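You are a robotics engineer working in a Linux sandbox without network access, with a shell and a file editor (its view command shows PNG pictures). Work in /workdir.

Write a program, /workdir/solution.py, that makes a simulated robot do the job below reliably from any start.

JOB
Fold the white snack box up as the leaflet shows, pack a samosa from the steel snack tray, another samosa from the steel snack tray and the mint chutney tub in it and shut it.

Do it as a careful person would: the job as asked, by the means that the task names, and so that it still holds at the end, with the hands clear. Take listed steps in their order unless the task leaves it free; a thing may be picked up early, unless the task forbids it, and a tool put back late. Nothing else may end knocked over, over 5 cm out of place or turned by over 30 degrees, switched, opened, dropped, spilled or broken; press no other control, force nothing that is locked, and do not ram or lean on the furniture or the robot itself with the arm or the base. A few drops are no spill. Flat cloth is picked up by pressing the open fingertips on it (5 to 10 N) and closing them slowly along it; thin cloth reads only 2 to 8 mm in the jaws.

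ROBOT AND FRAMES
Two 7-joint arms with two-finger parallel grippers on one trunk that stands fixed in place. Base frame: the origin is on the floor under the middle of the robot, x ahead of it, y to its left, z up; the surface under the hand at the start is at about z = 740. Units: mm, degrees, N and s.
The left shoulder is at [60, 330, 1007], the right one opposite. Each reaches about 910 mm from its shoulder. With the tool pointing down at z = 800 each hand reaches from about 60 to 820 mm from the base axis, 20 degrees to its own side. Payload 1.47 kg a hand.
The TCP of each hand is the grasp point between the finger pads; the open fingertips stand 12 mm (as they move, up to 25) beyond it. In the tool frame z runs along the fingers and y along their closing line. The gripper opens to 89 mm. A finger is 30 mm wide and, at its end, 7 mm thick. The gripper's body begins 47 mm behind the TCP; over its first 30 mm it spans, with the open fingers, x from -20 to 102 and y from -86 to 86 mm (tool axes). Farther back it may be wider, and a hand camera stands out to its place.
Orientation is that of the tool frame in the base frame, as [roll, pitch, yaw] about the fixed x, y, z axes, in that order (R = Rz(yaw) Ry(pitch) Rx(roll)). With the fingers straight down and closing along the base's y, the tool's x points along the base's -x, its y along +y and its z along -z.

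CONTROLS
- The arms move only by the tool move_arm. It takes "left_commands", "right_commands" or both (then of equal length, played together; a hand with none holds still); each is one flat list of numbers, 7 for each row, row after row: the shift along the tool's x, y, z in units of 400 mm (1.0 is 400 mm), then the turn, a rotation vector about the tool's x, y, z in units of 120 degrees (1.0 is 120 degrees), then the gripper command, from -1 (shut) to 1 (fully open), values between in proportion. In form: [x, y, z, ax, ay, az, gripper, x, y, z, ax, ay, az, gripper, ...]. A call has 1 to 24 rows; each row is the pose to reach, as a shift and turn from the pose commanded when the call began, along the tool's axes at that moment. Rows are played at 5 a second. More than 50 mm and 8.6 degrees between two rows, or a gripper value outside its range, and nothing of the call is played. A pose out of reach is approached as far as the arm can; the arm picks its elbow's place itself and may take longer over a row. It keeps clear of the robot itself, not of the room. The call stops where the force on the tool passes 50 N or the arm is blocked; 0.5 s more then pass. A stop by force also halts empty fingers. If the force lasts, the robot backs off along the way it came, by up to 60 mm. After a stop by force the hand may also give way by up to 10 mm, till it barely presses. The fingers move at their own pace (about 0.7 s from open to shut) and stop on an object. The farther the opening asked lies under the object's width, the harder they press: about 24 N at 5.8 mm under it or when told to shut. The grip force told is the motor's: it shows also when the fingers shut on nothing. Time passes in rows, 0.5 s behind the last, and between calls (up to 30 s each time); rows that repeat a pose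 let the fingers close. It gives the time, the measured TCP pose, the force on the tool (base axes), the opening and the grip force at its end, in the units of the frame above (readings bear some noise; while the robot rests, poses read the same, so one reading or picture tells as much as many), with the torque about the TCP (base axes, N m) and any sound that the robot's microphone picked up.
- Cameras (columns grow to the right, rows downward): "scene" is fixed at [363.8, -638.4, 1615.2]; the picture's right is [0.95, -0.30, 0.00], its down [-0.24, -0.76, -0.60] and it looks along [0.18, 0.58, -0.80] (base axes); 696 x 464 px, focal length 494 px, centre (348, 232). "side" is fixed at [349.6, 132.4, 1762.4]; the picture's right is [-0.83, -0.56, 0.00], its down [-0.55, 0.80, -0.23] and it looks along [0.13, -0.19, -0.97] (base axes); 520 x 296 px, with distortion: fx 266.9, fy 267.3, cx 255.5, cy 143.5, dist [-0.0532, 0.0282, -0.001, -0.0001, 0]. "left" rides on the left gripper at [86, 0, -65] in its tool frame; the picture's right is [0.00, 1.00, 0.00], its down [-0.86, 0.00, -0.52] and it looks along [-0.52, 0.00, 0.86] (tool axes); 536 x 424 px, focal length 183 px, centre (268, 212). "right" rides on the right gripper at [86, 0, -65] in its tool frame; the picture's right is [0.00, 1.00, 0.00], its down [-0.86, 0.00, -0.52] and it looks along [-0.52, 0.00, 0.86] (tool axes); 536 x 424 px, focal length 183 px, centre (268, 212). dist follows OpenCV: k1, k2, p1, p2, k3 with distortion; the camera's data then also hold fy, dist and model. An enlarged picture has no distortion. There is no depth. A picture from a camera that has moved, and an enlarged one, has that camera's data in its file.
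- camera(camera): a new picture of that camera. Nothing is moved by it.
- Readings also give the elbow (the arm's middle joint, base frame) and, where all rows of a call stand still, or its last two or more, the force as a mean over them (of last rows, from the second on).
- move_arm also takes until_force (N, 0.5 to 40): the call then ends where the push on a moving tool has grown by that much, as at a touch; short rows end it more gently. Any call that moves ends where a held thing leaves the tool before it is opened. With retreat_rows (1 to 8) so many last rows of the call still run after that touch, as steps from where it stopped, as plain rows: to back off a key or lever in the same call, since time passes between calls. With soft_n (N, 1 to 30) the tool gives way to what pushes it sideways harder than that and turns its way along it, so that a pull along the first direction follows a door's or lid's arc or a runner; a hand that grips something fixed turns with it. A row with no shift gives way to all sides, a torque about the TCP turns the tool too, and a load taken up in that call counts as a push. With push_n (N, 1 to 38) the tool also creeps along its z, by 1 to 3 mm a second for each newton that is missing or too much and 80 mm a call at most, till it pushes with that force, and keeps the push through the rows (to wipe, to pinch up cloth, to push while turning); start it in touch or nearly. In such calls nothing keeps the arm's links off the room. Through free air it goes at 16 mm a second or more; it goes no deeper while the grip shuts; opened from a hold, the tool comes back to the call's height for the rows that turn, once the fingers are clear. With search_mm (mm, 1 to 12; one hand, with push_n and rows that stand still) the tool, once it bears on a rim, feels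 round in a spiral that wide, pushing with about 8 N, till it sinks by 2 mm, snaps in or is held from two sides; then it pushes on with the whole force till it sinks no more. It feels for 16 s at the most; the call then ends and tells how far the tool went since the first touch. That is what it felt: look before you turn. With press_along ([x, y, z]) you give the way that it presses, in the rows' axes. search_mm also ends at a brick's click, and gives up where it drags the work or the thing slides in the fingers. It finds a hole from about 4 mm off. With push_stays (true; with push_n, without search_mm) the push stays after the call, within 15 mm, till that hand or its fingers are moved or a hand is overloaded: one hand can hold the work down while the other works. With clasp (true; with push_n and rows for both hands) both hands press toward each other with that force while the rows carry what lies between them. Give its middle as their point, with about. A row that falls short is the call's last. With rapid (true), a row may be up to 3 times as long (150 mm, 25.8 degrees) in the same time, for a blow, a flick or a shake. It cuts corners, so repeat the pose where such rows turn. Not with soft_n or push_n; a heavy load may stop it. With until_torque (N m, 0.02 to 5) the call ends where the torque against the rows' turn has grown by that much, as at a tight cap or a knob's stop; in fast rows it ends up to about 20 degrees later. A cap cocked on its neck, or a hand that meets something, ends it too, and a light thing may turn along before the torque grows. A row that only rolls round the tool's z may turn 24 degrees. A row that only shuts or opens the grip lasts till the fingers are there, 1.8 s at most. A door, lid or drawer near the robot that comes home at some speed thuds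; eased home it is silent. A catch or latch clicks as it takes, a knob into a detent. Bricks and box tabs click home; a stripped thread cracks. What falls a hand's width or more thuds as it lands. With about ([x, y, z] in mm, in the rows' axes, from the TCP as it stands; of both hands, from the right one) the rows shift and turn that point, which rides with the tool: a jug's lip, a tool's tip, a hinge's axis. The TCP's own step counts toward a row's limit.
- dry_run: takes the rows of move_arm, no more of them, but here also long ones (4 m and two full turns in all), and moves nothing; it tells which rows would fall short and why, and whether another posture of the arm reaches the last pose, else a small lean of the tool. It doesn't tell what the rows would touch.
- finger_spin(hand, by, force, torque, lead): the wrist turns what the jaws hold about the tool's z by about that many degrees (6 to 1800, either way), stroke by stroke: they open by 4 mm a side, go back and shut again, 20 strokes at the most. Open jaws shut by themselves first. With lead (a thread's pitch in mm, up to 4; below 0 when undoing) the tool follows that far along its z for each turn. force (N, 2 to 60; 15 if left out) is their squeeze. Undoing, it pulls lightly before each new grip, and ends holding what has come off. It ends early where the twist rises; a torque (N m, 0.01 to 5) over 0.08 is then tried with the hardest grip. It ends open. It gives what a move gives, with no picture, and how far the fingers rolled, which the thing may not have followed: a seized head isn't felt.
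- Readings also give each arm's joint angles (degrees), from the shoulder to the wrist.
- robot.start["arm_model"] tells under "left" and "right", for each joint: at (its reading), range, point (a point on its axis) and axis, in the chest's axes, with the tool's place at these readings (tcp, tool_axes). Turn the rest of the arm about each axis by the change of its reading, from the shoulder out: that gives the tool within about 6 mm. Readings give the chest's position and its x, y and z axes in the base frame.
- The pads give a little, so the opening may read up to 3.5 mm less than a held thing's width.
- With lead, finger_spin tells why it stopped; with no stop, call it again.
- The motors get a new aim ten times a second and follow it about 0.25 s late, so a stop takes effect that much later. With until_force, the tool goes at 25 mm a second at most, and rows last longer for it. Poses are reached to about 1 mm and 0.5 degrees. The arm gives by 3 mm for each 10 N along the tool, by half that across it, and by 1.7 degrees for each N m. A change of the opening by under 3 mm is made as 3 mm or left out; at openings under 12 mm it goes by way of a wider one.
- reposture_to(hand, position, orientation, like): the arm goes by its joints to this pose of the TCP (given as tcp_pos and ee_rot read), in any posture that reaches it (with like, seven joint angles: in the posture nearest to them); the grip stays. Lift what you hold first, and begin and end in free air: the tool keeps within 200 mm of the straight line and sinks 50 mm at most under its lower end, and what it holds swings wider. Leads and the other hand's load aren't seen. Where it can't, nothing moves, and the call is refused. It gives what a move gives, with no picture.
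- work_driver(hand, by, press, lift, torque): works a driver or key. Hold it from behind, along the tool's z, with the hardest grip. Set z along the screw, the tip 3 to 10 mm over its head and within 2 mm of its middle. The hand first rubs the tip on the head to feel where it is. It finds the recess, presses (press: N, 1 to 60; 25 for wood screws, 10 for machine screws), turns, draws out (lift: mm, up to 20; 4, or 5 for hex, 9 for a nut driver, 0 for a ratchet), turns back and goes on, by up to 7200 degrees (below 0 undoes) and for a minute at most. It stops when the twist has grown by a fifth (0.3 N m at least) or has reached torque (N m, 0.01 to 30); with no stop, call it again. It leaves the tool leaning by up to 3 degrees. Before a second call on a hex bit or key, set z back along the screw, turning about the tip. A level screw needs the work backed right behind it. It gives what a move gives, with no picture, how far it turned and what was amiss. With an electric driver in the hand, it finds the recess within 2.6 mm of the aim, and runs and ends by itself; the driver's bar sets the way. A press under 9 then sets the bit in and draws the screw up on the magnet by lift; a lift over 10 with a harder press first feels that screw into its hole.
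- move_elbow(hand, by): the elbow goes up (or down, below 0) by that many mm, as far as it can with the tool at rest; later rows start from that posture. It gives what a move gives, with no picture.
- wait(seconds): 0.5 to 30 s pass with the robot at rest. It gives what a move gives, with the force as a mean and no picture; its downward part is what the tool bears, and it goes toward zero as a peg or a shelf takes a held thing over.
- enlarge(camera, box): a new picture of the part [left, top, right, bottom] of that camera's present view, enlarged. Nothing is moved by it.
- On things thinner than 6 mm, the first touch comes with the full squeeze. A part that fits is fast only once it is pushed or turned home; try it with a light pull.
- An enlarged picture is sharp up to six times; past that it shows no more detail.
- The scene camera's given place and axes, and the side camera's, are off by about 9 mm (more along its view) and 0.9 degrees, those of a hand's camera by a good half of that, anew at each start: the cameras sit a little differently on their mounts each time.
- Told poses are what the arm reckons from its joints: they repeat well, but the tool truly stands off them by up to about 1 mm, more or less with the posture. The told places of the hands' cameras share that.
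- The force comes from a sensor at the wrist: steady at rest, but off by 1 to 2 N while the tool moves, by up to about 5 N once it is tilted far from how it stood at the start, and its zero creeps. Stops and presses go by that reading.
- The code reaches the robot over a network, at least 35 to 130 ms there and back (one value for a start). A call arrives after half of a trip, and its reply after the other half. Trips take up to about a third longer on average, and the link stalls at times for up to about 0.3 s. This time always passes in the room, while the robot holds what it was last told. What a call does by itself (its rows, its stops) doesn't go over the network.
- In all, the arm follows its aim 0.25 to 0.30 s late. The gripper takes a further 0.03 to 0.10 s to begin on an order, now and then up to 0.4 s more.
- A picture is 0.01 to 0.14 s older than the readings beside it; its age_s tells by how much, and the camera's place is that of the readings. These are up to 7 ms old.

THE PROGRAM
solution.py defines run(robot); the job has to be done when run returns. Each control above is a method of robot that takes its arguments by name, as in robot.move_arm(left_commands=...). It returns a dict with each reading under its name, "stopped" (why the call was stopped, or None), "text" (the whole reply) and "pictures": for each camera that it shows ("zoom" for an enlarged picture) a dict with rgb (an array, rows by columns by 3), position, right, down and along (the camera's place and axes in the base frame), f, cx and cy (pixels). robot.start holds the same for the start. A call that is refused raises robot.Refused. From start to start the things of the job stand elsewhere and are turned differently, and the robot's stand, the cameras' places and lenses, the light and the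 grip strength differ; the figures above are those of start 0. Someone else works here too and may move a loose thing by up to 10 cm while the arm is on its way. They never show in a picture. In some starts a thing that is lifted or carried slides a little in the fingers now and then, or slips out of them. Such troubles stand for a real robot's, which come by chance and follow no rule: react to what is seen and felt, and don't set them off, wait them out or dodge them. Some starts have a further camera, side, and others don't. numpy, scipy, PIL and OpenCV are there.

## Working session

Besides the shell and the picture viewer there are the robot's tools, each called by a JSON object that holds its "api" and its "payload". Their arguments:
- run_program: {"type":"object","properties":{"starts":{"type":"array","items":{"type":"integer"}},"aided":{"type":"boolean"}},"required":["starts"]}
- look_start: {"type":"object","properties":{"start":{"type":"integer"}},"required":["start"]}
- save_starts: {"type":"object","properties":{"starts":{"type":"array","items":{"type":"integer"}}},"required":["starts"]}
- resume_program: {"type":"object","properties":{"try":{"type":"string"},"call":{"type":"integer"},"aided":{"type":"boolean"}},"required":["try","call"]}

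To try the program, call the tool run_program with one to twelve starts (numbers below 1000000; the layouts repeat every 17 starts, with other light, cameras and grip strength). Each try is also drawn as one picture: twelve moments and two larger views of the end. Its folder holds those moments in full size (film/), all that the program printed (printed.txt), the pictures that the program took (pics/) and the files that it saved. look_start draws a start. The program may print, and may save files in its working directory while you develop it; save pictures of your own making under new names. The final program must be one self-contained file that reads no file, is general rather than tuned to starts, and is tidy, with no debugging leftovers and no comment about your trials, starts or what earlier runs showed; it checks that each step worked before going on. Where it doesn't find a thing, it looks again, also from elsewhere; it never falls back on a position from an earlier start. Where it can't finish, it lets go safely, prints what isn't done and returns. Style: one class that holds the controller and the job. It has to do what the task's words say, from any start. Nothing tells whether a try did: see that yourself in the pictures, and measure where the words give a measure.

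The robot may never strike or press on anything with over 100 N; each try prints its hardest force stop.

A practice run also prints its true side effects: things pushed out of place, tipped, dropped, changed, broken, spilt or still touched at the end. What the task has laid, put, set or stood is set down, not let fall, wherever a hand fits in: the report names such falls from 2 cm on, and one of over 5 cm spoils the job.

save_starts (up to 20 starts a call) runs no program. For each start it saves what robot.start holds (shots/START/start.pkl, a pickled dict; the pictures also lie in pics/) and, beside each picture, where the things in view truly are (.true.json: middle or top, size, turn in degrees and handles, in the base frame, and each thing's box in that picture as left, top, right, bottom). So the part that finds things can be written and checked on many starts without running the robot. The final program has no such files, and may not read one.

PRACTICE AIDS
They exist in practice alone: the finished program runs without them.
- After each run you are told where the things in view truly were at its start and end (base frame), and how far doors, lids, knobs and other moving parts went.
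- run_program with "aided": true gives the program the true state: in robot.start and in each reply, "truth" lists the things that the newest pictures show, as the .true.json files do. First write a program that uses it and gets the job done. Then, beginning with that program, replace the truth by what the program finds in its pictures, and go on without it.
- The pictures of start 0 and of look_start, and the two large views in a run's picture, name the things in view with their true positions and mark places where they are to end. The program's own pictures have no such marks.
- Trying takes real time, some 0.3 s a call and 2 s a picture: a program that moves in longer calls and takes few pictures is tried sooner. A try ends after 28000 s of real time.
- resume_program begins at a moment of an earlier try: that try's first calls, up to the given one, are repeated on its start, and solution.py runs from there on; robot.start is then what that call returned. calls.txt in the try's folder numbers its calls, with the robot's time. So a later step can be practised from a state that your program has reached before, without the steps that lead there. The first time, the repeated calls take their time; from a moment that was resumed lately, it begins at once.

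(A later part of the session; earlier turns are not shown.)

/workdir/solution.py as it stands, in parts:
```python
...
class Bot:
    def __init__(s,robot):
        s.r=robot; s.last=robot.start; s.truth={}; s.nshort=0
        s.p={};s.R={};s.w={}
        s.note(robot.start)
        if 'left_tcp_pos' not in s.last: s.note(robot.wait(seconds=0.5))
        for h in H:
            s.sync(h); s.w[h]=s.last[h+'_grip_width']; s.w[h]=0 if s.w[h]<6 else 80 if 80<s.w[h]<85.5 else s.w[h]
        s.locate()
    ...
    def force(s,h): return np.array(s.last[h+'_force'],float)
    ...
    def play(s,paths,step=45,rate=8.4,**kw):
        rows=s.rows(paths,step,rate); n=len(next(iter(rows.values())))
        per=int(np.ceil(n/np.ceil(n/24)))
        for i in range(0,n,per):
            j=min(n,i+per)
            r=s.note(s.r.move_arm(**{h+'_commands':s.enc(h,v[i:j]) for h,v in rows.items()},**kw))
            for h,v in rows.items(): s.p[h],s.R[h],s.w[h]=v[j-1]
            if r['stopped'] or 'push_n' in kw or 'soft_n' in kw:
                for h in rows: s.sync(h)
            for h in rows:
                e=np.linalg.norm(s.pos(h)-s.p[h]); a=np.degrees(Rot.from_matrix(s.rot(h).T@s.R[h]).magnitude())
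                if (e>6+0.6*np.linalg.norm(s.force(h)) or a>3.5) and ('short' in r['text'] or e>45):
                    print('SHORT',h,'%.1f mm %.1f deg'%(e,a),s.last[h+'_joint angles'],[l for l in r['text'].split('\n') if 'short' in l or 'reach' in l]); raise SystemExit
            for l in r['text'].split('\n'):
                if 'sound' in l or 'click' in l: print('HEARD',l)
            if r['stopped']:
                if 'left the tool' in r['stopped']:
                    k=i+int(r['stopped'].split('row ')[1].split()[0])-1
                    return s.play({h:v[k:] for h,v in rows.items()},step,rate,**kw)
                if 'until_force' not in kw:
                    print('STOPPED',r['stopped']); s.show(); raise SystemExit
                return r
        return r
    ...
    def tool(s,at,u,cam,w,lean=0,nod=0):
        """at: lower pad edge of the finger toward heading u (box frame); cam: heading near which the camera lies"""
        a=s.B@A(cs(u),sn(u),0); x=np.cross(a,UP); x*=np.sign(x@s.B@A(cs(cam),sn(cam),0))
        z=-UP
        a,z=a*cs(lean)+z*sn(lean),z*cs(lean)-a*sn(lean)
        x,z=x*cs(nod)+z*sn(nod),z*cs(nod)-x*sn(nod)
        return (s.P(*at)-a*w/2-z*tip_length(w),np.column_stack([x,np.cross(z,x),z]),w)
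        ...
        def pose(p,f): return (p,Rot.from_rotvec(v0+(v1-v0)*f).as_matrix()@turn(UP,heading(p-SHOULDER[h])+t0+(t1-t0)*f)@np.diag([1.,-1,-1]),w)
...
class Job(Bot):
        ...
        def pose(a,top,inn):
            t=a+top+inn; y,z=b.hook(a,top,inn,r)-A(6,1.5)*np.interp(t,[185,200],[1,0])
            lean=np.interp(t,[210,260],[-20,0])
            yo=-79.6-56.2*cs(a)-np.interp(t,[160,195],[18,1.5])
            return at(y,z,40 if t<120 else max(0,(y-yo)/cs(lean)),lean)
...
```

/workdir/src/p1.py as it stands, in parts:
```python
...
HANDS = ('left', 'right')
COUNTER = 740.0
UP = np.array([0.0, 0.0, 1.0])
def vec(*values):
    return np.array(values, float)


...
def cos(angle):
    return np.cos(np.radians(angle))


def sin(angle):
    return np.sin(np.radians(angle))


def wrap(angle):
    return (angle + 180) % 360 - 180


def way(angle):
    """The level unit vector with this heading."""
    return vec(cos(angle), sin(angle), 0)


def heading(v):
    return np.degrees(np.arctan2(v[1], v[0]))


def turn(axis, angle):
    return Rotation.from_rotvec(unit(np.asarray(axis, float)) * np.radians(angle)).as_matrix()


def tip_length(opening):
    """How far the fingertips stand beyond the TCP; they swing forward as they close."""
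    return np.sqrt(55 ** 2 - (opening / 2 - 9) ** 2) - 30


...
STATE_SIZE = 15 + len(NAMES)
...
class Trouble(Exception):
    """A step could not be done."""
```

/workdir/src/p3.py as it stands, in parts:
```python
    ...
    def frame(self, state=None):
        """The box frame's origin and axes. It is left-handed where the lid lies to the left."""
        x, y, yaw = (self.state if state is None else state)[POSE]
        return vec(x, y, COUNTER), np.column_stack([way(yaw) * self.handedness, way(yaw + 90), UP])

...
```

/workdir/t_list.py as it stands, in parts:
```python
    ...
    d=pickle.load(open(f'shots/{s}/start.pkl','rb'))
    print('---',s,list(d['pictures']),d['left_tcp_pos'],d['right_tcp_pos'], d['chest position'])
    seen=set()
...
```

```bash
cd /workdir/src; cat > p2.py <<'E'
class Packer:
    """The controller of both arms and the job."""

    def __init__(self, robot):
        self.robot = robot
        self.reading = robot.start
        chest = np.array(robot.start['chest position'], float)
        self.shoulder = {hand: chest + robot.start['arm_model'][hand]['point'][0] for hand in HANDS}
        self.aim = {hand: (*self.measured(hand), 89) for hand in HANDS}
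        self.rest_force = {hand: np.zeros(3) for hand in HANDS}
        self.clicks = 0
        self.state = np.zeros(STATE_SIZE)
        self.handedness = 1

    # ------------------------------------------------------------------ readings and moves

    def note(self, reply):
        if 'left_tcp_pos' in reply:
            self.reading = reply
        self.clicks += sum(line.count('click') for line in reply['text'].splitlines() if line.startswith('heard'))
        return reply

    def measured(self, hand):
        return (np.array(self.reading[f'{hand}_tcp_pos'], float),
                Rotation.from_euler('xyz', self.reading[f'{hand}_ee_rot'], degrees=True).as_matrix())

    def sync(self, hand):
        self.aim[hand] = (*self.measured(hand), self.aim[hand][2])

    def tare(self, hand):
        self.rest_force[hand] = np.array(self.reading[f'{hand}_force'], float)

    def felt(self, hand):
        """The force on the tool since it was last tared, in base axes."""
        return self.reading[f'{hand}_force'] - self.rest_force[hand]

    def wait(self, seconds):
        self.note(self.robot.wait(seconds=seconds))

    def rows(self, paths, step):
        """Cut paths of (position, rotation, opening) into rows; a None keeps what was there before."""
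        rows, last = {hand: [] for hand in paths}, {hand: self.aim[hand] for hand in paths}
        for i in range(max(map(len, paths.values()))):
            legs = {}
            for hand, path in paths.items():
                goal = [old if new is None else new for old, new in zip(last[hand], path[min(i, len(path) - 1)])]
                legs[hand] = (last[hand], goal, Rotation.from_matrix(last[hand][1].T @ goal[1]).as_rotvec(degrees=True))
                last[hand] = goal
            need = max(max(np.linalg.norm(b[0] - a[0]) / step, np.linalg.norm(spin) / 8.4) for a, b, spin in legs.values())
            count = max(1, int(np.ceil(need - 1e-6)))
            for hand, (a, b, spin) in legs.items():
                for f in np.arange(1, count + 1) / count:
                    rotation = a[1] @ Rotation.from_rotvec(spin * f, degrees=True).as_matrix()
                    rows[hand].append((a[0] + (b[0] - a[0]) * f, rotation, a[2] + (b[2] - a[2]) * f))
        return rows

    def encode(self, hand, rows):
        origin, axes, _ = self.aim[hand]
        numbers = []
        for position, rotation, opening in rows:
            spin = Rotation.from_matrix(axes.T @ rotation).as_rotvec(degrees=True)
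            numbers += [*((position - origin) @ axes / 400), *(spin / 120), np.clip(opening / 44.5 - 1, -1, 1)]
        return [float(n) for n in numbers]

    def play(self, paths, step=45, **options):
        """Move the hands along their paths, by at most step mm a row. Gives why they stopped early, or None."""
        rows = self.rows(paths, step)
        total = len(next(iter(rows.values())))
        for part in np.array_split(np.arange(total), int(np.ceil(total / 24))):
            commands = {f'{hand}_commands': self.encode(hand, [rows[hand][i] for i in part]) for hand in rows}
            reply = self.note(self.robot.move_arm(**commands, **options))
            stopped = reply['stopped']
            for hand in rows:
                self.aim[hand] = rows[hand][part[-1]]
                miss = np.linalg.norm(self.measured(hand)[0] - self.aim[hand][0])
                short = 'short' in reply['text'] and miss > 6 and not stopped
                if stopped or short or 'push_n' in options:
                    self.sync(hand)
                if short and 'push_n' not in options:
                    raise Trouble(f'the {hand} arm fell short of its pose')
            if stopped and 'left the tool' not in stopped and 'until_force' not in options:
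                raise Trouble(stopped)
            if stopped:
                return stopped
        return None

    def move(self, hand, path, step=45, **options):
        return self.play({hand: path}, step, **options)

    def press(self, hand, force, direction=-UP, rows=6, opening=None, **options):
        """Bear on something with this force."""
        along = [float(v) for v in direction @ self.aim[hand][1]]
        return self.move(hand, [(None, None, opening)] * rows, push_n=force, press_along=along, **options)

    def rise(self, hand, height, opening=None):
        """Go straight up. A press leaves the robot's own aim deeper than the tool, so take it afresh in free air."""
        for _ in range(3):
            x, y, z = self.aim[hand][0]
            self.move(hand, [(vec(x, y, max(z, COUNTER + height)), None, opening)])
            miss = np.linalg.norm(self.measured(hand)[0] - self.aim[hand][0])
            self.sync(hand)
            if miss < 3:
                return

    def twist(self, hand, position, rotation):
        """How far the wrist is turned from having its camera away from the shoulder, and the tool's tilt."""
        tilt = Rotation.align_vectors([rotation[:, 2]], [-UP])[0]
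        return wrap(heading(tilt.inv().apply(rotation[:, 0])) - heading(position - self.shoulder[hand])), tilt.as_rotvec()

    def route(self, hand, goal, height):
        """A path up, across and gently down, on which the wrist turns the way that keeps it off its stop."""
        start = self.aim[hand]
        a, b = (vec(*pose[0][:2], max(pose[0][2], COUNTER + height)) for pose in (start, goal))
        (twist_a, tilt_a), (twist_b, tilt_b) = self.twist(hand, *start[:2]), self.twist(hand, *goal[:2])
        path = [(a, None, None)]
        for f in (1 / 3, 2 / 3, 1):
            position = a + (b - a) * f
            level = self.tool_axes(heading(position - self.shoulder[hand]) + twist_a + (twist_b - twist_a) * f)
            tilt = Rotation.from_rotvec(tilt_a + (tilt_b - tilt_a) * f).as_matrix()
            path.append((position, tilt @ level, start[2] + (goal[2] - start[2]) * f))
        return path + [(goal[0] + UP * gap, goal[1], goal[2]) for gap in (30, 15, 6, 0) if gap == 0 or goal[0][2] + gap < b[2]]

    def travel(self, hand, goal, height=125):
        return self.move(hand, self.route(hand, goal, height))

    def reposture(self, hand, position, rotation):
        """Go to a pose in free air by the joints, ending with the elbow up over the line to the tool."""
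        sign = -1 if hand == 'left' else 1
        out = position - self.shoulder[hand]
        shoulder, elbow = (np.interp(np.hypot(*out[:2]), (300, 660), ends) for ends in ((-10, 50), (165, 75)))
        like = [sign * heading(out), shoulder, 0, elbow, 0, 180 - shoulder - elbow, -sign * self.twist(hand, position, rotation)[0]]
        self.note(self.robot.reposture_to(
            hand=hand, position=[float(v) for v in position], like=[float(v) for v in like],
            orientation=[float(v) for v in Rotation.from_matrix(rotation).as_euler('xyz', degrees=True)]))
        self.sync(hand)

    @staticmethod
    def tool_axes(camera_heading, nod=0):
        """Fingers down, the camera toward this heading (base frame); a nod leans the hand toward its camera."""
        x, z = way(camera_heading) * cos(nod) - UP * sin(nod), -UP * cos(nod) - way(camera_heading) * sin(nod)
        return np.column_stack([x, np.cross(z, x), z])

    # ------------------------------------------------------------------ poses about the box

    def place(self, x, y, z):
        origin, axes = self.frame()
        return origin + axes @ vec(x, y, z)

    def direction(self, angle):
        return self.frame()[1] @ way(angle)

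    def between(self, at, camera, opening, nod=0):
        """The pose with the point midway between the fingertips at this place of the box frame."""
        axes = self.tool_axes(heading(self.direction(camera)), nod)
        return self.place(*at) - axes[:, 2] * tip_length(opening), axes, opening

    def pad(self, at, toward, camera, opening, lean=0):
        """The pose with the tip of one pad, the one toward this heading, at this place; a lean dips that pad."""
        side = self.direction(toward)
        axes = turn(np.cross(UP, side), lean) @ self.tool_axes(heading(self.direction(camera)))
        side = side * cos(lean) - UP * sin(lean)
        return self.place(*at) - side * opening / 2 - axes[:, 2] * tip_length(opening), axes, opening

    def blade(self, at, push, camera, lean=0, opening=16):
        """The pose with the leading corners of the fingertips' narrow sides at this place; it leans the way it pushes."""
        sign = np.sign(cos(camera - push))
        position, axes, _ = self.between(at, camera, opening, lean * sign)
        return position - axes[:, 0] * 15 * sign, axes, opening
E
cat > ../dev/mk2.sh <<'E'
cd /workdir; cat src/p1.py src/p2.py src/p3.py $(ls src/p4.py src/p5.py 2>/dev/null) "$@" > solution.py; python3 -c "import ast;ast.parse(open('solution.py').read())"
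E
cat > ../dev/g1.py <<'E'

np.set_printoptions(precision=1,suppress=True,linewidth=200)
def run(robot):
    b=Packer(robot); h='left'
    b.reposture('right',vec(330,-450,1000),b.tool_axes(-20))
    b.reposture(h,vec(400,200,1060),b.tool_axes(0,-31))
    T=[t for t in b.note(robot.camera(camera=h))['truth'] if t['name'] in ('samosa','mint chutney tub')]
    print(T)
    def st(tag):
        r=b.reading; t=[q for q in r.get('truth',[]) if q['name']==it['name']]; t=min(t,key=lambda q:np.linalg.norm(vec(*q['centre'])-c)) if t else None
        print(tag,'w %.1f g %.1f'%(r[h+'_grip_width'],r[h+'_grip_force']),b.felt(h),t and (t['centre'],t['size'],t['yaw'],t['tilt']))
    for it in (T[0],T[-1]):
        c=vec(*it['centre']); R=b.tool_axes(wrap(it['yaw']+90)%180-90)
        b.travel(h,(c+UP*150-R[:,0]*40,R,80)); b.note(robot.camera(camera=h)); b.note(robot.enlarge(camera=h,box=[190,60,350,200]))
        p=vec(c[0],c[1],COUNTER+4+5+tip_length(57)); b.travel(h,(p,R,76)); b.tare(h); b.note(robot.camera(camera=h)); st('at')
        w0=it['size'][1]
        for d in (3,1.5,.5,-.5,-1.5,-2.5):
            b.move(h,[(None,None,w0+d+4)]*2); b.move(h,[(None,None,w0+d)]*3); st(d)
            if b.reading[h+'_grip_force']>4: break
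        print(b.move(h,[(p+UP*25,None,None)],step=8)); st('lift'); b.wait(3); st('wait'); b.note(robot.camera(camera=h))
        print(b.move(h,[(p-UP*3,None,None)],step=4,until_force=1.5)); st('down'); print(b.reading['text'][:200])
        b.move(h,[(None,None,76)]*2); st('open'); b.rise(h,120)
E
sh ../dev/mk2.sh dev/g1.py
```

```text
(no output)
```

{"api": "run_program", "payload": {"starts": [3], "aided": true}}

```text
start 3: the program ran to its end; ended at 73 s after 49 calls; force stops 0; side effects: none; picture: runs/067_start3/film.png
truly, at the start (base frame, mm): white snack box middle [382.0, -186.0, 741.0], turned -174.0 degrees; samosa middle [564.0, 197.0, 754.0], turned 92.0 degrees; white snack box inside top [382.0, -187.0, 742.0], turned -174.0 degrees; samosa middle [615.0, 131.0, 754.0], turned 42.0 degrees; mint chutney tub middle [520.0, 274.0, 756.0], turned 34.0 degrees; white snack box left side middle [506.0, -173.0, 741.0], turned to 0.0 degrees (shut 90.0, open 0.0); white snack box left front ear middle [494.0, -67.0, 741.0], turned to -0.0 degrees (shut 90.0, open 0.0); white snack box front wall middle [371.0, -79.0, 741.0], turned to -0.0 degrees (shut 90.0, open 0.0); white snack box wall top middle [368.0, -48.0, 741.0], turned to -0.0 degrees (shut 90.0, open 0.0); white snack box inner wall middle [364.0, -19.0, 741.0], turned to -0.0 degrees (shut 90.0, open 0.0); steel snack tray middle [570.0, 199.0, 746.0], turned 34.0 degrees; white snack box left back ear middle [517.0, -278.0, 741.0], turned to 0.0 degrees (shut 90.0, open 0.0); white snack box back wall middle [394.0, -293.0, 741.0], turned to -0.0 degrees (shut 90.0, open 0.0); snack box leaflet middle [709.0, -205.0, 873.0], turned -101.0 degrees; white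 snack box right side middle [259.0, -199.0, 741.0], turned to -0.0 degrees (shut 90.0, open 0.0); white snack box right front ear middle [248.0, -93.0, 741.0], turned to -0.0 degrees (shut 90.0, open 0.0)
truly, at the end (base frame, mm): white snack box middle [382.0, -186.0, 741.0], turned -174.0 degrees; samosa middle [565.0, 196.0, 754.0], turned 92.0 degrees; white snack box inside top [382.0, -187.0, 742.0], turned -174.0 degrees; samosa middle [615.0, 131.0, 754.0], turned 42.0 degrees; mint chutney tub middle [520.0, 274.0, 756.0], turned 34.0 degrees; steel snack tray middle [570.0, 199.0, 746.0], turned 34.0 degrees; white snack box right lid wing middle [291.0, -412.0, 741.0], turned to 0.0 degrees (shut 90.0, open 0.0); white snack box lid middle [405.0, -396.0, 741.0], turned to 0.0 degrees (shut 90.0, open 0.0); white snack box lid flap middle [416.0, -496.0, 741.0], turned to -0.0 degrees (shut 90.0, open 0.0); roti cloth middle [456.0, 531.0, 753.0], its own corners [[380.0, 536.0, 741.0], [456.0, 578.0, 741.0], [582.0, 582.0, 741.0], [469.0, 481.0, 741.0]], 30% lying open; white snack box right back ear middle [271.0, -305.0, 741.0], turned to 0.0 degrees (shut 90.0, open 0.0); white snack box back wall middle [394.0, -293.0, 741.0], turned to -0.0 degrees (shut 90.0, open 0.0); white snack box left lid wing middle [519.0, -388.0, 741.0], turned to 0.0 degrees (shut 90.0, open 0.0); white snack box inner wall middle [364.0, -19.0, 741.0], turned to -0.0 degrees (shut 90.0, open 0.0); white snack box left front ear middle [494.0, -67.0, 741.0], turned to -0.0 degrees (shut 90.0, open 0.0); white snack box left back ear middle [517.0, -278.0, 741.0], turned to 0.0 degrees (shut 90.0, open 0.0)
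truly, parts that move: white snack box left side turns from 90 (shut) to 0 (open) degrees: 0 at the start, 0 to 0 on the way, 0 at the end; white snack box left front ear turns from 90 (shut) to 0 (open) degrees: -0 at the start, -0 to -0 on the way, -0 at the end; white snack box front wall turns from 90 (shut) to 0 (open) degrees: -0 at the start, -0 to -0 on the way, -0 at the end; white snack box wall top turns from 90 (shut) to 0 (open) degrees: -0 at the start, -0 to -0 on the way, -0 at the end; white snack box inner wall turns from 90 (shut) to 0 (open) degrees: -0 at the start, -0 to -0 on the way, -0 at the end; white snack box left back ear turns from 90 (shut) to 0 (open) degrees: 0 at the start, 0 to 0 on the way, 0 at the end; white snack box back wall turns from 90 (shut) to 0 (open) degrees: -0 at the start, -0 to -0 on the way, -0 at the end; white snack box right side turns from 90 (shut) to 0 (open) degrees: -0 at the start, -0 to -0 on the way, -0 at the end
.0, 21.0], 92.0, 0)
1.5 w 58.0 g 0.1 [-0.1  0.1 -0.2] ([565.0, 197.0, 754.0], [63.0, 56.0, 21.0], 92.0, 0)
0.5 w 56.8 g 0.1 [-0.2  0.1 -0.4] ([565.0, 197.0, 754.0], [63.0, 56.0, 21.0], 92.0, 0)
-0.5 w 55.9 g 0.1 [ 0.   0.3 -0.4] ([566.0, 197.0, 754.0], [63.0, 56.0, 21.0], 92.0, 0)
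-1.5 w 56.8 g 0.0 [-0.2  0.2 -0.3] ([566.0, 197.0, 754.0], [63.0, 56.0, 21.0], 92.0, 0)
-2.5 w 55.2 g 4.6 [ 0.2  0.1 -0.1] ([566.0, 197.0, 754.0], [63.0, 56.0, 21.0], 92.0, 0)
None
lift w 55.2 g 4.2 [ 0.2  0.1 -0.5] ([565.0, 197.0, 779.0], [63.0, 56.0, 21.0], 92.0, 0)
wait w 55.2 g 4.9 [ 0.1  0.1 -0.6] ([565.0, 197.0, 778.0], [63.0, 56.0, 21.0], 92.0, 0)
stopped in row 7 (left hand): the force on the tool changed by as much as was asked; the commanded pose now lies on the row's line, as far along as the tool got
down w 55.2 g 4.9 [ 0.4  0.2 -0.2] ([565.0, 196.0, 754.0], [63.0, 56.0, 21.0], 92.0, 0)
time: 38.3
left_tcp_pos: [564.7, 196.6, 770.7]
left_ee_rot: [-179.9, 0.1, -87.8]
left_force: [0.3, 0.1, 0.0]
left_torque: [0.0, 0.03, 0.0]
left_grip_width: 55.2
left_grip_force: 4.9
left_joint angles:
open w 75.7 g 0.1 [ 0.3  0.1 -0.4] ([565.0, 196.0, 754.0], [63.0, 56.0, 21.0], 92.0, 0)
at w 75.7 g 0.0 [0. 0. 0.] ([520.0, 274.0, 756.0], [51.0, 51.0, 24.0], 34.0, 0)
3 w 53.6 g 0.0 [ 0.1  0.2 -0.1] ([520.0, 274.0, 756.0], [51.0, 51.0, 24.0], 34.0, 0)
1.5 w 52.9 g 0.1 [-0.1  0.2 -0.1] ([520.0, 274.0, 756.0], [51.0, 51.0, 24.0], 34.0, 0)
0.5 w 51.5 g 0.0 [ 0.   0.  -0.1] ([520.0, 274.0, 756.0], [51.0, 51.0, 24.0], 34.0, 0)
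-0.5 w 50.8 g 0.1 [-0.1  0.1 -0.1] ([520.0, 274.0, 756.0], [51.0, 51.0, 24.0], 34.0, 0)
-1.5 w 50.8 g 1.5 [0.  0.2 0. ] ([520.0, 274.0, 756.0], [51.0, 51.0, 24.0], 34.0, 0)
-2.5 w 50.8 g 16.9 [-0.1  0.1  0. ] ([520.0, 274.0, 756.0], [51.0, 51.0, 24.0], 34.0, 0)
None
lift w 50.8 g 16.3 [-0.4  0.2 -0.4] ([520.0, 274.0, 781.0], [51.0, 51.0, 24.0], 34.0, 0)
wait w 50.8 g 16.2 [-0.1  0.2 -0.4] ([520.0, 274.0, 781.0], [51.0, 51.0, 24.0], 34.0, 0)
stopped in row 7 (left hand): the force on the tool changed by as much as was asked; the commanded pose now lies on the row's line, as far along as the tool got
down w 50.8 g 16.8 [-0.2  0.3  0.1] ([520.0, 274.0, 756.0], [51.0, 51.0, 24.0], 34.0, 0)
time: 70.2
left_tcp_pos: [520.4, 274.2, 771.4]
left_ee_rot: [-179.8, 0.0, 34.2]
left_force: [-0.1, 0.4, 0.0]
left_torque: [-0.04, -0.05, 0.0]
left_grip_width: 50.8
left_grip_force: 16.8
left_joint ang
open w 76.4 g 0.1 [-0.1  0.2 -0.1] ([520.0, 274.0, 756.0], [51.0, 51.0, 24.0], 34.0, 0)
```

```bash
cd /workdir; ls; ls src dev; cat src/p1.py
```

```text
dev
pics
runs
shots
solution.py
src
start0
t_geo.py
t_list.py
tile.py
v
dev:
arm.json
e1.py
e10.py
e11.py
e12.py
e13.py
e14.py
e15.py
e16.py
e17.py
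e18.py
e19.py
e2.py
e20.py
e21.py
e22.py
e23.py
e24.py
e25.py
e3.py
e4.py
e5.py
e6.py
e7.py
e8.py
e9.py
g1.py
lib0.py
lib1.py
mk.sh
mk2.sh
off.py
ortho.py
outl.py
s1.py
s2.py
s3.py
s4.py
t1.py
t2.py
topv.py

src:
p1.py
p2.py
p3.py
"""Fold a snack box from its flat blank, pack two samosas and a chutney tub in it, and shut it.

Lengths are in mm, angles in degrees and forces in N. The box frame has its origin on the counter
under the middle of the floor, x toward the robot, y toward the lid and z up. Headings in that
frame count from x toward y.
"""
from types import SimpleNamespace

import cv2
import numpy as np
from scipy import ndimage
from scipy.optimize import least_squares
from scipy.spatial.transform import Rotation

HANDS = ('left', 'right')
COUNTER = 740.0
UP = np.array([0.0, 0.0, 1.0])


def vec(*values):
    return np.array(values, float)


def unit(v):
    return v / np.linalg.norm(v, axis=-1, keepdims=True)


def cos(angle):
    return np.cos(np.radians(angle))


def sin(angle):
    return np.sin(np.radians(angle))


def wrap(angle):
    return (angle + 180) % 360 - 180


def way(angle):
    """The level unit vector with this heading."""
    return vec(cos(angle), sin(angle), 0)


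def heading(v):
    return np.degrees(np.arctan2(v[1], v[0]))


def turn(axis, angle):
    return Rotation.from_rotvec(unit(np.asarray(axis, float)) * np.radians(angle)).as_matrix()


def tip_length(opening):
    """How far the fingertips stand beyond the TCP; they swing forward as they close."""
    return np.sqrt(55 ** 2 - (opening / 2 - 9) ** 2) - 30


def blank_panels():
    """The flat blank: name -> (parent, point on the crease, heading away from it, outline)."""
    def whole(*half):
        return list(half) + [(-x, y) for x, y in reversed(half)]

    panels = {
        'floor': (None, (0, 0), 0, whole((96, -79.6), (96, 79.6))),
        'front wall': ('floor', (0, -79.6), -90, whole((96, -79.6), (96, -135.8))),
        'wall top': ('front wall', (0, -135.8), -90, whole((94, -135.8), (94, -140.5))),
        'inner wall': ('wall top', (0, -140.5), -90, whole(
            (94, -140.5), (91, -193.8), (69, -193.8), (67, -196), (37, -196), (35, -193.8))),
        'back wall': ('floor', (0, 79.6), 90, whole((96, 79.6), (96, 135.6))),
        'lid': ('back wall', (0, 135.6), 90, whole((92.5, 135.6), (92.5, 287))),
        'flap': ('lid', (0, 287), 90, whole((89, 287), (76.8, 336.8))),
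    }
    ear = [(98, 77.2), (150.7, 77.2), (150.7, 116.3), (140.5, 136.3), (98, 136.3)]
    wing = [(92.5, 140), (100, 142), (112, 148.5), (123, 161), (135, 179), (141.8, 196), (141.8, 264.2), (92.5, 283.7)]
    for name, sx in (('near', 1), ('far', -1)):
        side = [(96, -77.2), (152, -77.2), (152, 77.2), (96, 77.2)]
        panels[f'{name} side'] = ('floor', (96 * sx, 0), 90 - 90 * sx, [(x * sx, y) for x, y in side])
        panels[f'{name} wing'] = ('lid', (92.5 * sx, 0), 90 - 90 * sx, [(x * sx, y) for x, y in wing])
        for end, sy in (('back', 1), ('front', -1)):
            panels[f'{name} {end} ear'] = (f'{name} side', (0, 77.2 * sy), 90 * sy, [(x * sx, y * sy) for x, y in ear])
    return panels


PANELS = blank_panels()
NAMES = list(PANELS)

# What the pictures are fitted to: the box's x, y and yaw, each crease's angle, each camera's mounting error.
POSE = slice(0, 3)
CREASE = {name: 3 + i for i, name in enumerate(NAMES)}
MOUNT = {hand: slice(3 + len(NAMES) + 6 * i, 9 + len(NAMES) + 6 * i) for i, hand in enumerate(HANDS)}
STATE_SIZE = 15 + len(NAMES)


def panel_chart():
    """A map of the flat blank, two cells a mm, that holds each panel's number (-1 off the card)."""
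    chart = np.full((1200, 1200), -1, np.int16)
    for i, name in enumerate(NAMES):
        cells = (np.array(PANELS[name][3]) + (300, 230)) * 2
        cv2.fillPoly(chart, [np.round(cells * 8).astype(np.int32)], i, shift=3)
    return chart


CHART = panel_chart()


def panel_at(points):
    cells = np.clip(np.round((points[..., :2] + (300, 230)) * 2), 0, 1199).astype(int)
    return CHART[cells[..., 1], cells[..., 0]]


def edge_samples():
    """Points along every panel's outline, with the outward normal and whether the card is cut there."""
    rows = []
    for i, name in enumerate(NAMES):
        outline = np.array(PANELS[name][3], float)
        sense = np.sign(cv2.contourArea(outline.astype(np.float32), oriented=True))
        for a, b in zip(outline, np.roll(outline, -1, axis=0)):
            count = int(np.linalg.norm(b - a) / 6)
            dx, dy = unit(b - a) * sense
            rows += [(i, *(a + (b - a) * (k + 0.5) / count), 1, dy, -dx, 0) for k in range(count)]
    rows = np.array(rows)
    point, normal = rows[:, 1:4], rows[:, 4:7]
    return SimpleNamespace(panel=rows[:, 0].astype(int), point=point, normal=normal, cut=panel_at(point + 0.9 * normal) < 0)


EDGES = edge_samples()


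def folded(state):
    """Each panel's rotation and shift from the flat blank to the box frame."""
    rotations, shifts = [np.eye(3)], [np.zeros(3)]
    for name in NAMES[1:]:
        parent, point, away, _ = PANELS[name]
        i, pivot = NAMES.index(parent), vec(*point, 1)
        fold = turn(way(away - 90), state[CREASE[name]])
        rotations.append(rotations[i] @ fold)
        shifts.append(shifts[i] + rotations[i] @ (pivot - fold @ pivot))
    return np.array(rotations), np.array(shifts)


def pixels(image, uv):
    """The image's values at these (column, row) places, interpolated."""
    flat = uv.reshape(-1, 2).astype(np.float32)
    padded = np.resize(flat, (len(flat) // 512 + 1, 512, 2))
    values = cv2.remap(image, padded, None, cv2.INTER_LINEAR, borderMode=cv2.BORDER_REPLICATE)
    return values.reshape(-1, *image.shape[2:])[:len(flat)].reshape(*uv.shape[:-1], *image.shape[2:])


class Trouble(Exception):
    """A step could not be done."""
```

```bash
cd /workdir; cat src/p2.py
```

```text
class Packer:
    """The controller of both arms and the job."""

    def __init__(self, robot):
        self.robot = robot
        self.reading = robot.start
        chest = np.array(robot.start['chest position'], float)
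        self.shoulder = {hand: chest + robot.start['arm_model'][hand]['point'][0] for hand in HANDS}
        self.aim = {hand: (*self.measured(hand), 89) for hand in HANDS}
        self.rest_force = {hand: np.zeros(3) for hand in HANDS}
        self.clicks = 0
        self.state = np.zeros(STATE_SIZE)
        self.handedness = 1

    # ------------------------------------------------------------------ readings and moves

    def note(self, reply):
        if 'left_tcp_pos' in reply:
            self.reading = reply
        self.clicks += sum(line.count('click') for line in reply['text'].splitlines() if line.startswith('heard'))
        return reply

    def measured(self, hand):
        return (np.array(self.reading[f'{hand}_tcp_pos'], float),
                Rotation.from_euler('xyz', self.reading[f'{hand}_ee_rot'], degrees=True).as_matrix())

    def sync(self, hand):
        self.aim[hand] = (*self.measured(hand), self.aim[hand][2])

    def tare(self, hand):
        self.rest_force[hand] = np.array(self.reading[f'{hand}_force'], float)

    def felt(self, hand):
        """The force on the tool since it was last tared, in base axes."""
        return self.reading[f'{hand}_force'] - self.rest_force[hand]

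    def wait(self, seconds):
        self.note(self.robot.wait(seconds=seconds))

    def rows(self, paths, step):
        """Cut paths of (position, rotation, opening) into rows; a None keeps what was there before."""
        rows, last = {hand: [] for hand in paths}, {hand: self.aim[hand] for hand in paths}
        for i in range(max(map(len, paths.values()))):
            legs = {}
            for hand, path in paths.items():
                goal = [old if new is None else new for old, new in zip(last[hand], path[min(i, len(path) - 1)])]
                legs[hand] = (last[hand], goal, Rotation.from_matrix(last[hand][1].T @ goal[1]).as_rotvec(degrees=True))
                last[hand] = goal
            need = max(max(np.linalg.norm(b[0] - a[0]) / step, np.linalg.norm(spin) / 8.4) for a, b, spin in legs.values())
            count = max(1, int(np.ceil(need - 1e-6)))
            for hand, (a, b, spin) in legs.items():
                for f in np.arange(1, count + 1) / count:
                    rotation = a[1] @ Rotation.from_rotvec(spin * f, degrees=True).as_matrix()
                    rows[hand].append((a[0] + (b[0] - a[0]) * f, rotation, a[2] + (b[2] - a[2]) * f))
        return rows

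    def encode(self, hand, rows):
        origin, axes, _ = self.aim[hand]
        numbers = []
        for position, rotation, opening in rows:
            spin = Rotation.from_matrix(axes.T @ rotation).as_rotvec(degrees=True)
            numbers += [*((position - origin) @ axes / 400), *(spin / 120), np.clip(opening / 44.5 - 1, -1, 1)]
        return [float(n) for n in numbers]

    def play(self, paths, step=45, **options):
        """Move the hands along their paths, by at most step mm a row. Gives why they stopped early, or None."""
        rows = self.rows(paths, step)
        total = len(next(iter(rows.values())))
        for part in np.array_split(np.arange(total), int(np.ceil(total / 24))):
            commands = {f'{hand}_commands': self.encode(hand, [rows[hand][i] for i in part]) for hand in rows}
            reply = self.note(self.robot.move_arm(**commands, **options))
            stopped = reply['stopped']
            for hand in rows:
                self.aim[hand] = rows[hand][part[-1]]
                miss = np.linalg.norm(self.measured(hand)[0] - self.aim[hand][0])
                short = 'short' in reply['text'] and miss > 6 and not stopped
                if stopped or short or 'push_n' in options:
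                    self.sync(hand)
                if short and 'push_n' not in options:
                    raise Trouble(f'the {hand} arm fell short of its pose')
            if stopped and 'left the tool' not in stopped and 'until_force' not in options:
                raise Trouble(stopped)
            if stopped:
                return stopped
        return None

    def move(self, hand, path, step=45, **options):
        return self.play({hand: path}, step, **options)

    def press(self, hand, force, direction=-UP, rows=6, opening=None, **options):
        """Bear on something with this force."""
        along = [float(v) for v in direction @ self.aim[hand][1]]
        return self.move(hand, [(None, None, opening)] * rows, push_n=force, press_along=along, **options)

    def rise(self, hand, height, opening=None):
        """Go straight up. A press leaves the robot's own aim deeper than the tool, so take it afresh in free air."""
        for _ in range(3):
            x, y, z = self.aim[hand][0]
            self.move(hand, [(vec(x, y, max(z, COUNTER + height)), None, opening)])
            miss = np.linalg.norm(self.measured(hand)[0] - self.aim[hand][0])
            self.sync(hand)
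            if miss < 3:
                return

    def twist(self, hand, position, rotation):
        """How far the wrist is turned from having its camera away from the shoulder, and the tool's tilt."""
        tilt = Rotation.align_vectors([rotation[:, 2]], [-UP])[0]
        return wrap(heading(tilt.inv().apply(rotation[:, 0])) - heading(position - self.shoulder[hand])), tilt.as_rotvec()

    def route(self, hand, goal, height):
        """A path up, across and gently down, on which the wrist turns the way that keeps it off its stop."""
        start = self.aim[hand]
        a, b = (vec(*pose[0][:2], max(pose[0][2], COUNTER + height)) for pose in (start, goal))
        (twist_a, tilt_a), (twist_b, tilt_b) = self.twist(hand, *start[:2]), self.twist(hand, *goal[:2])
        path = [(a, None, None)]
        for f in (1 / 3, 2 / 3, 1):
            position = a + (b - a) * f
            level = self.tool_axes(heading(position - self.shoulder[hand]) + twist_a + (twist_b - twist_a) * f)
            tilt = Rotation.from_rotvec(tilt_a + (tilt_b - tilt_a) * f).as_matrix()
            path.append((position, tilt @ level, start[2] + (goal[2] - start[2]) * f))
        return path + [(goal[0] + UP * gap, goal[1], goal[2]) for gap in (30, 15, 6, 0) if gap == 0 or goal[0][2] + gap < b[2]]

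    def travel(self, hand, goal, height=125):
        return self.move(hand, self.route(hand, goal, height))

    def reposture(self, hand, position, rotation):
        """Go to a pose in free air by the joints, ending with the elbow up over the line to the tool."""
        sign = -1 if hand == 'left' else 1
        out = position - self.shoulder[hand]
        shoulder, elbow = (np.interp(np.hypot(*out[:2]), (300, 660), ends) for ends in ((-10, 50), (165, 75)))
        like = [sign * heading(out), shoulder, 0, elbow, 0, 180 - shoulder - elbow, -sign * self.twist(hand, position, rotation)[0]]
        self.note(self.robot.reposture_to(
            hand=hand, position=[float(v) for v in position], like=[float(v) for v in like],
            orientation=[float(v) for v in Rotation.from_matrix(rotation).as_euler('xyz', degrees=True)]))
        self.sync(hand)

    @staticmethod
    def tool_axes(camera_heading, nod=0):
        """Fingers down, the camera toward this heading (base frame); a nod leans the hand toward its camera."""
        x, z = way(camera_heading) * cos(nod) - UP * sin(nod), -UP * cos(nod) - way(camera_heading) * sin(nod)
        return np.column_stack([x, np.cross(z, x), z])

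    # ------------------------------------------------------------------ poses about the box

    def place(self, x, y, z):
        origin, axes = self.frame()
        return origin + axes @ vec(x, y, z)

    def direction(self, angle):
        return self.frame()[1] @ way(angle)

    def between(self, at, camera, opening, nod=0):
        """The pose with the point midway between the fingertips at this place of the box frame."""
        axes = self.tool_axes(heading(self.direction(camera)), nod)
        return self.place(*at) - axes[:, 2] * tip_length(opening), axes, opening

    def pad(self, at, toward, camera, opening, lean=0):
        """The pose with the tip of one pad, the one toward this heading, at this place; a lean dips that pad."""
        side = self.direction(toward)
        axes = turn(np.cross(UP, side), lean) @ self.tool_axes(heading(self.direction(camera)))
        side = side * cos(lean) - UP * sin(lean)
        return self.place(*at) - side * opening / 2 - axes[:, 2] * tip_length(opening), axes, opening

    def blade(self, at, push, camera, lean=0, opening=16):
        """The pose with the leading corners of the fingertips' narrow sides at this place; it leans the way it pushes."""
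        sign = np.sign(cos(camera - push))
        position, axes, _ = self.between(at, camera, opening, lean * sign)
        return position - axes[:, 0] * 15 * sign, axes, opening
```

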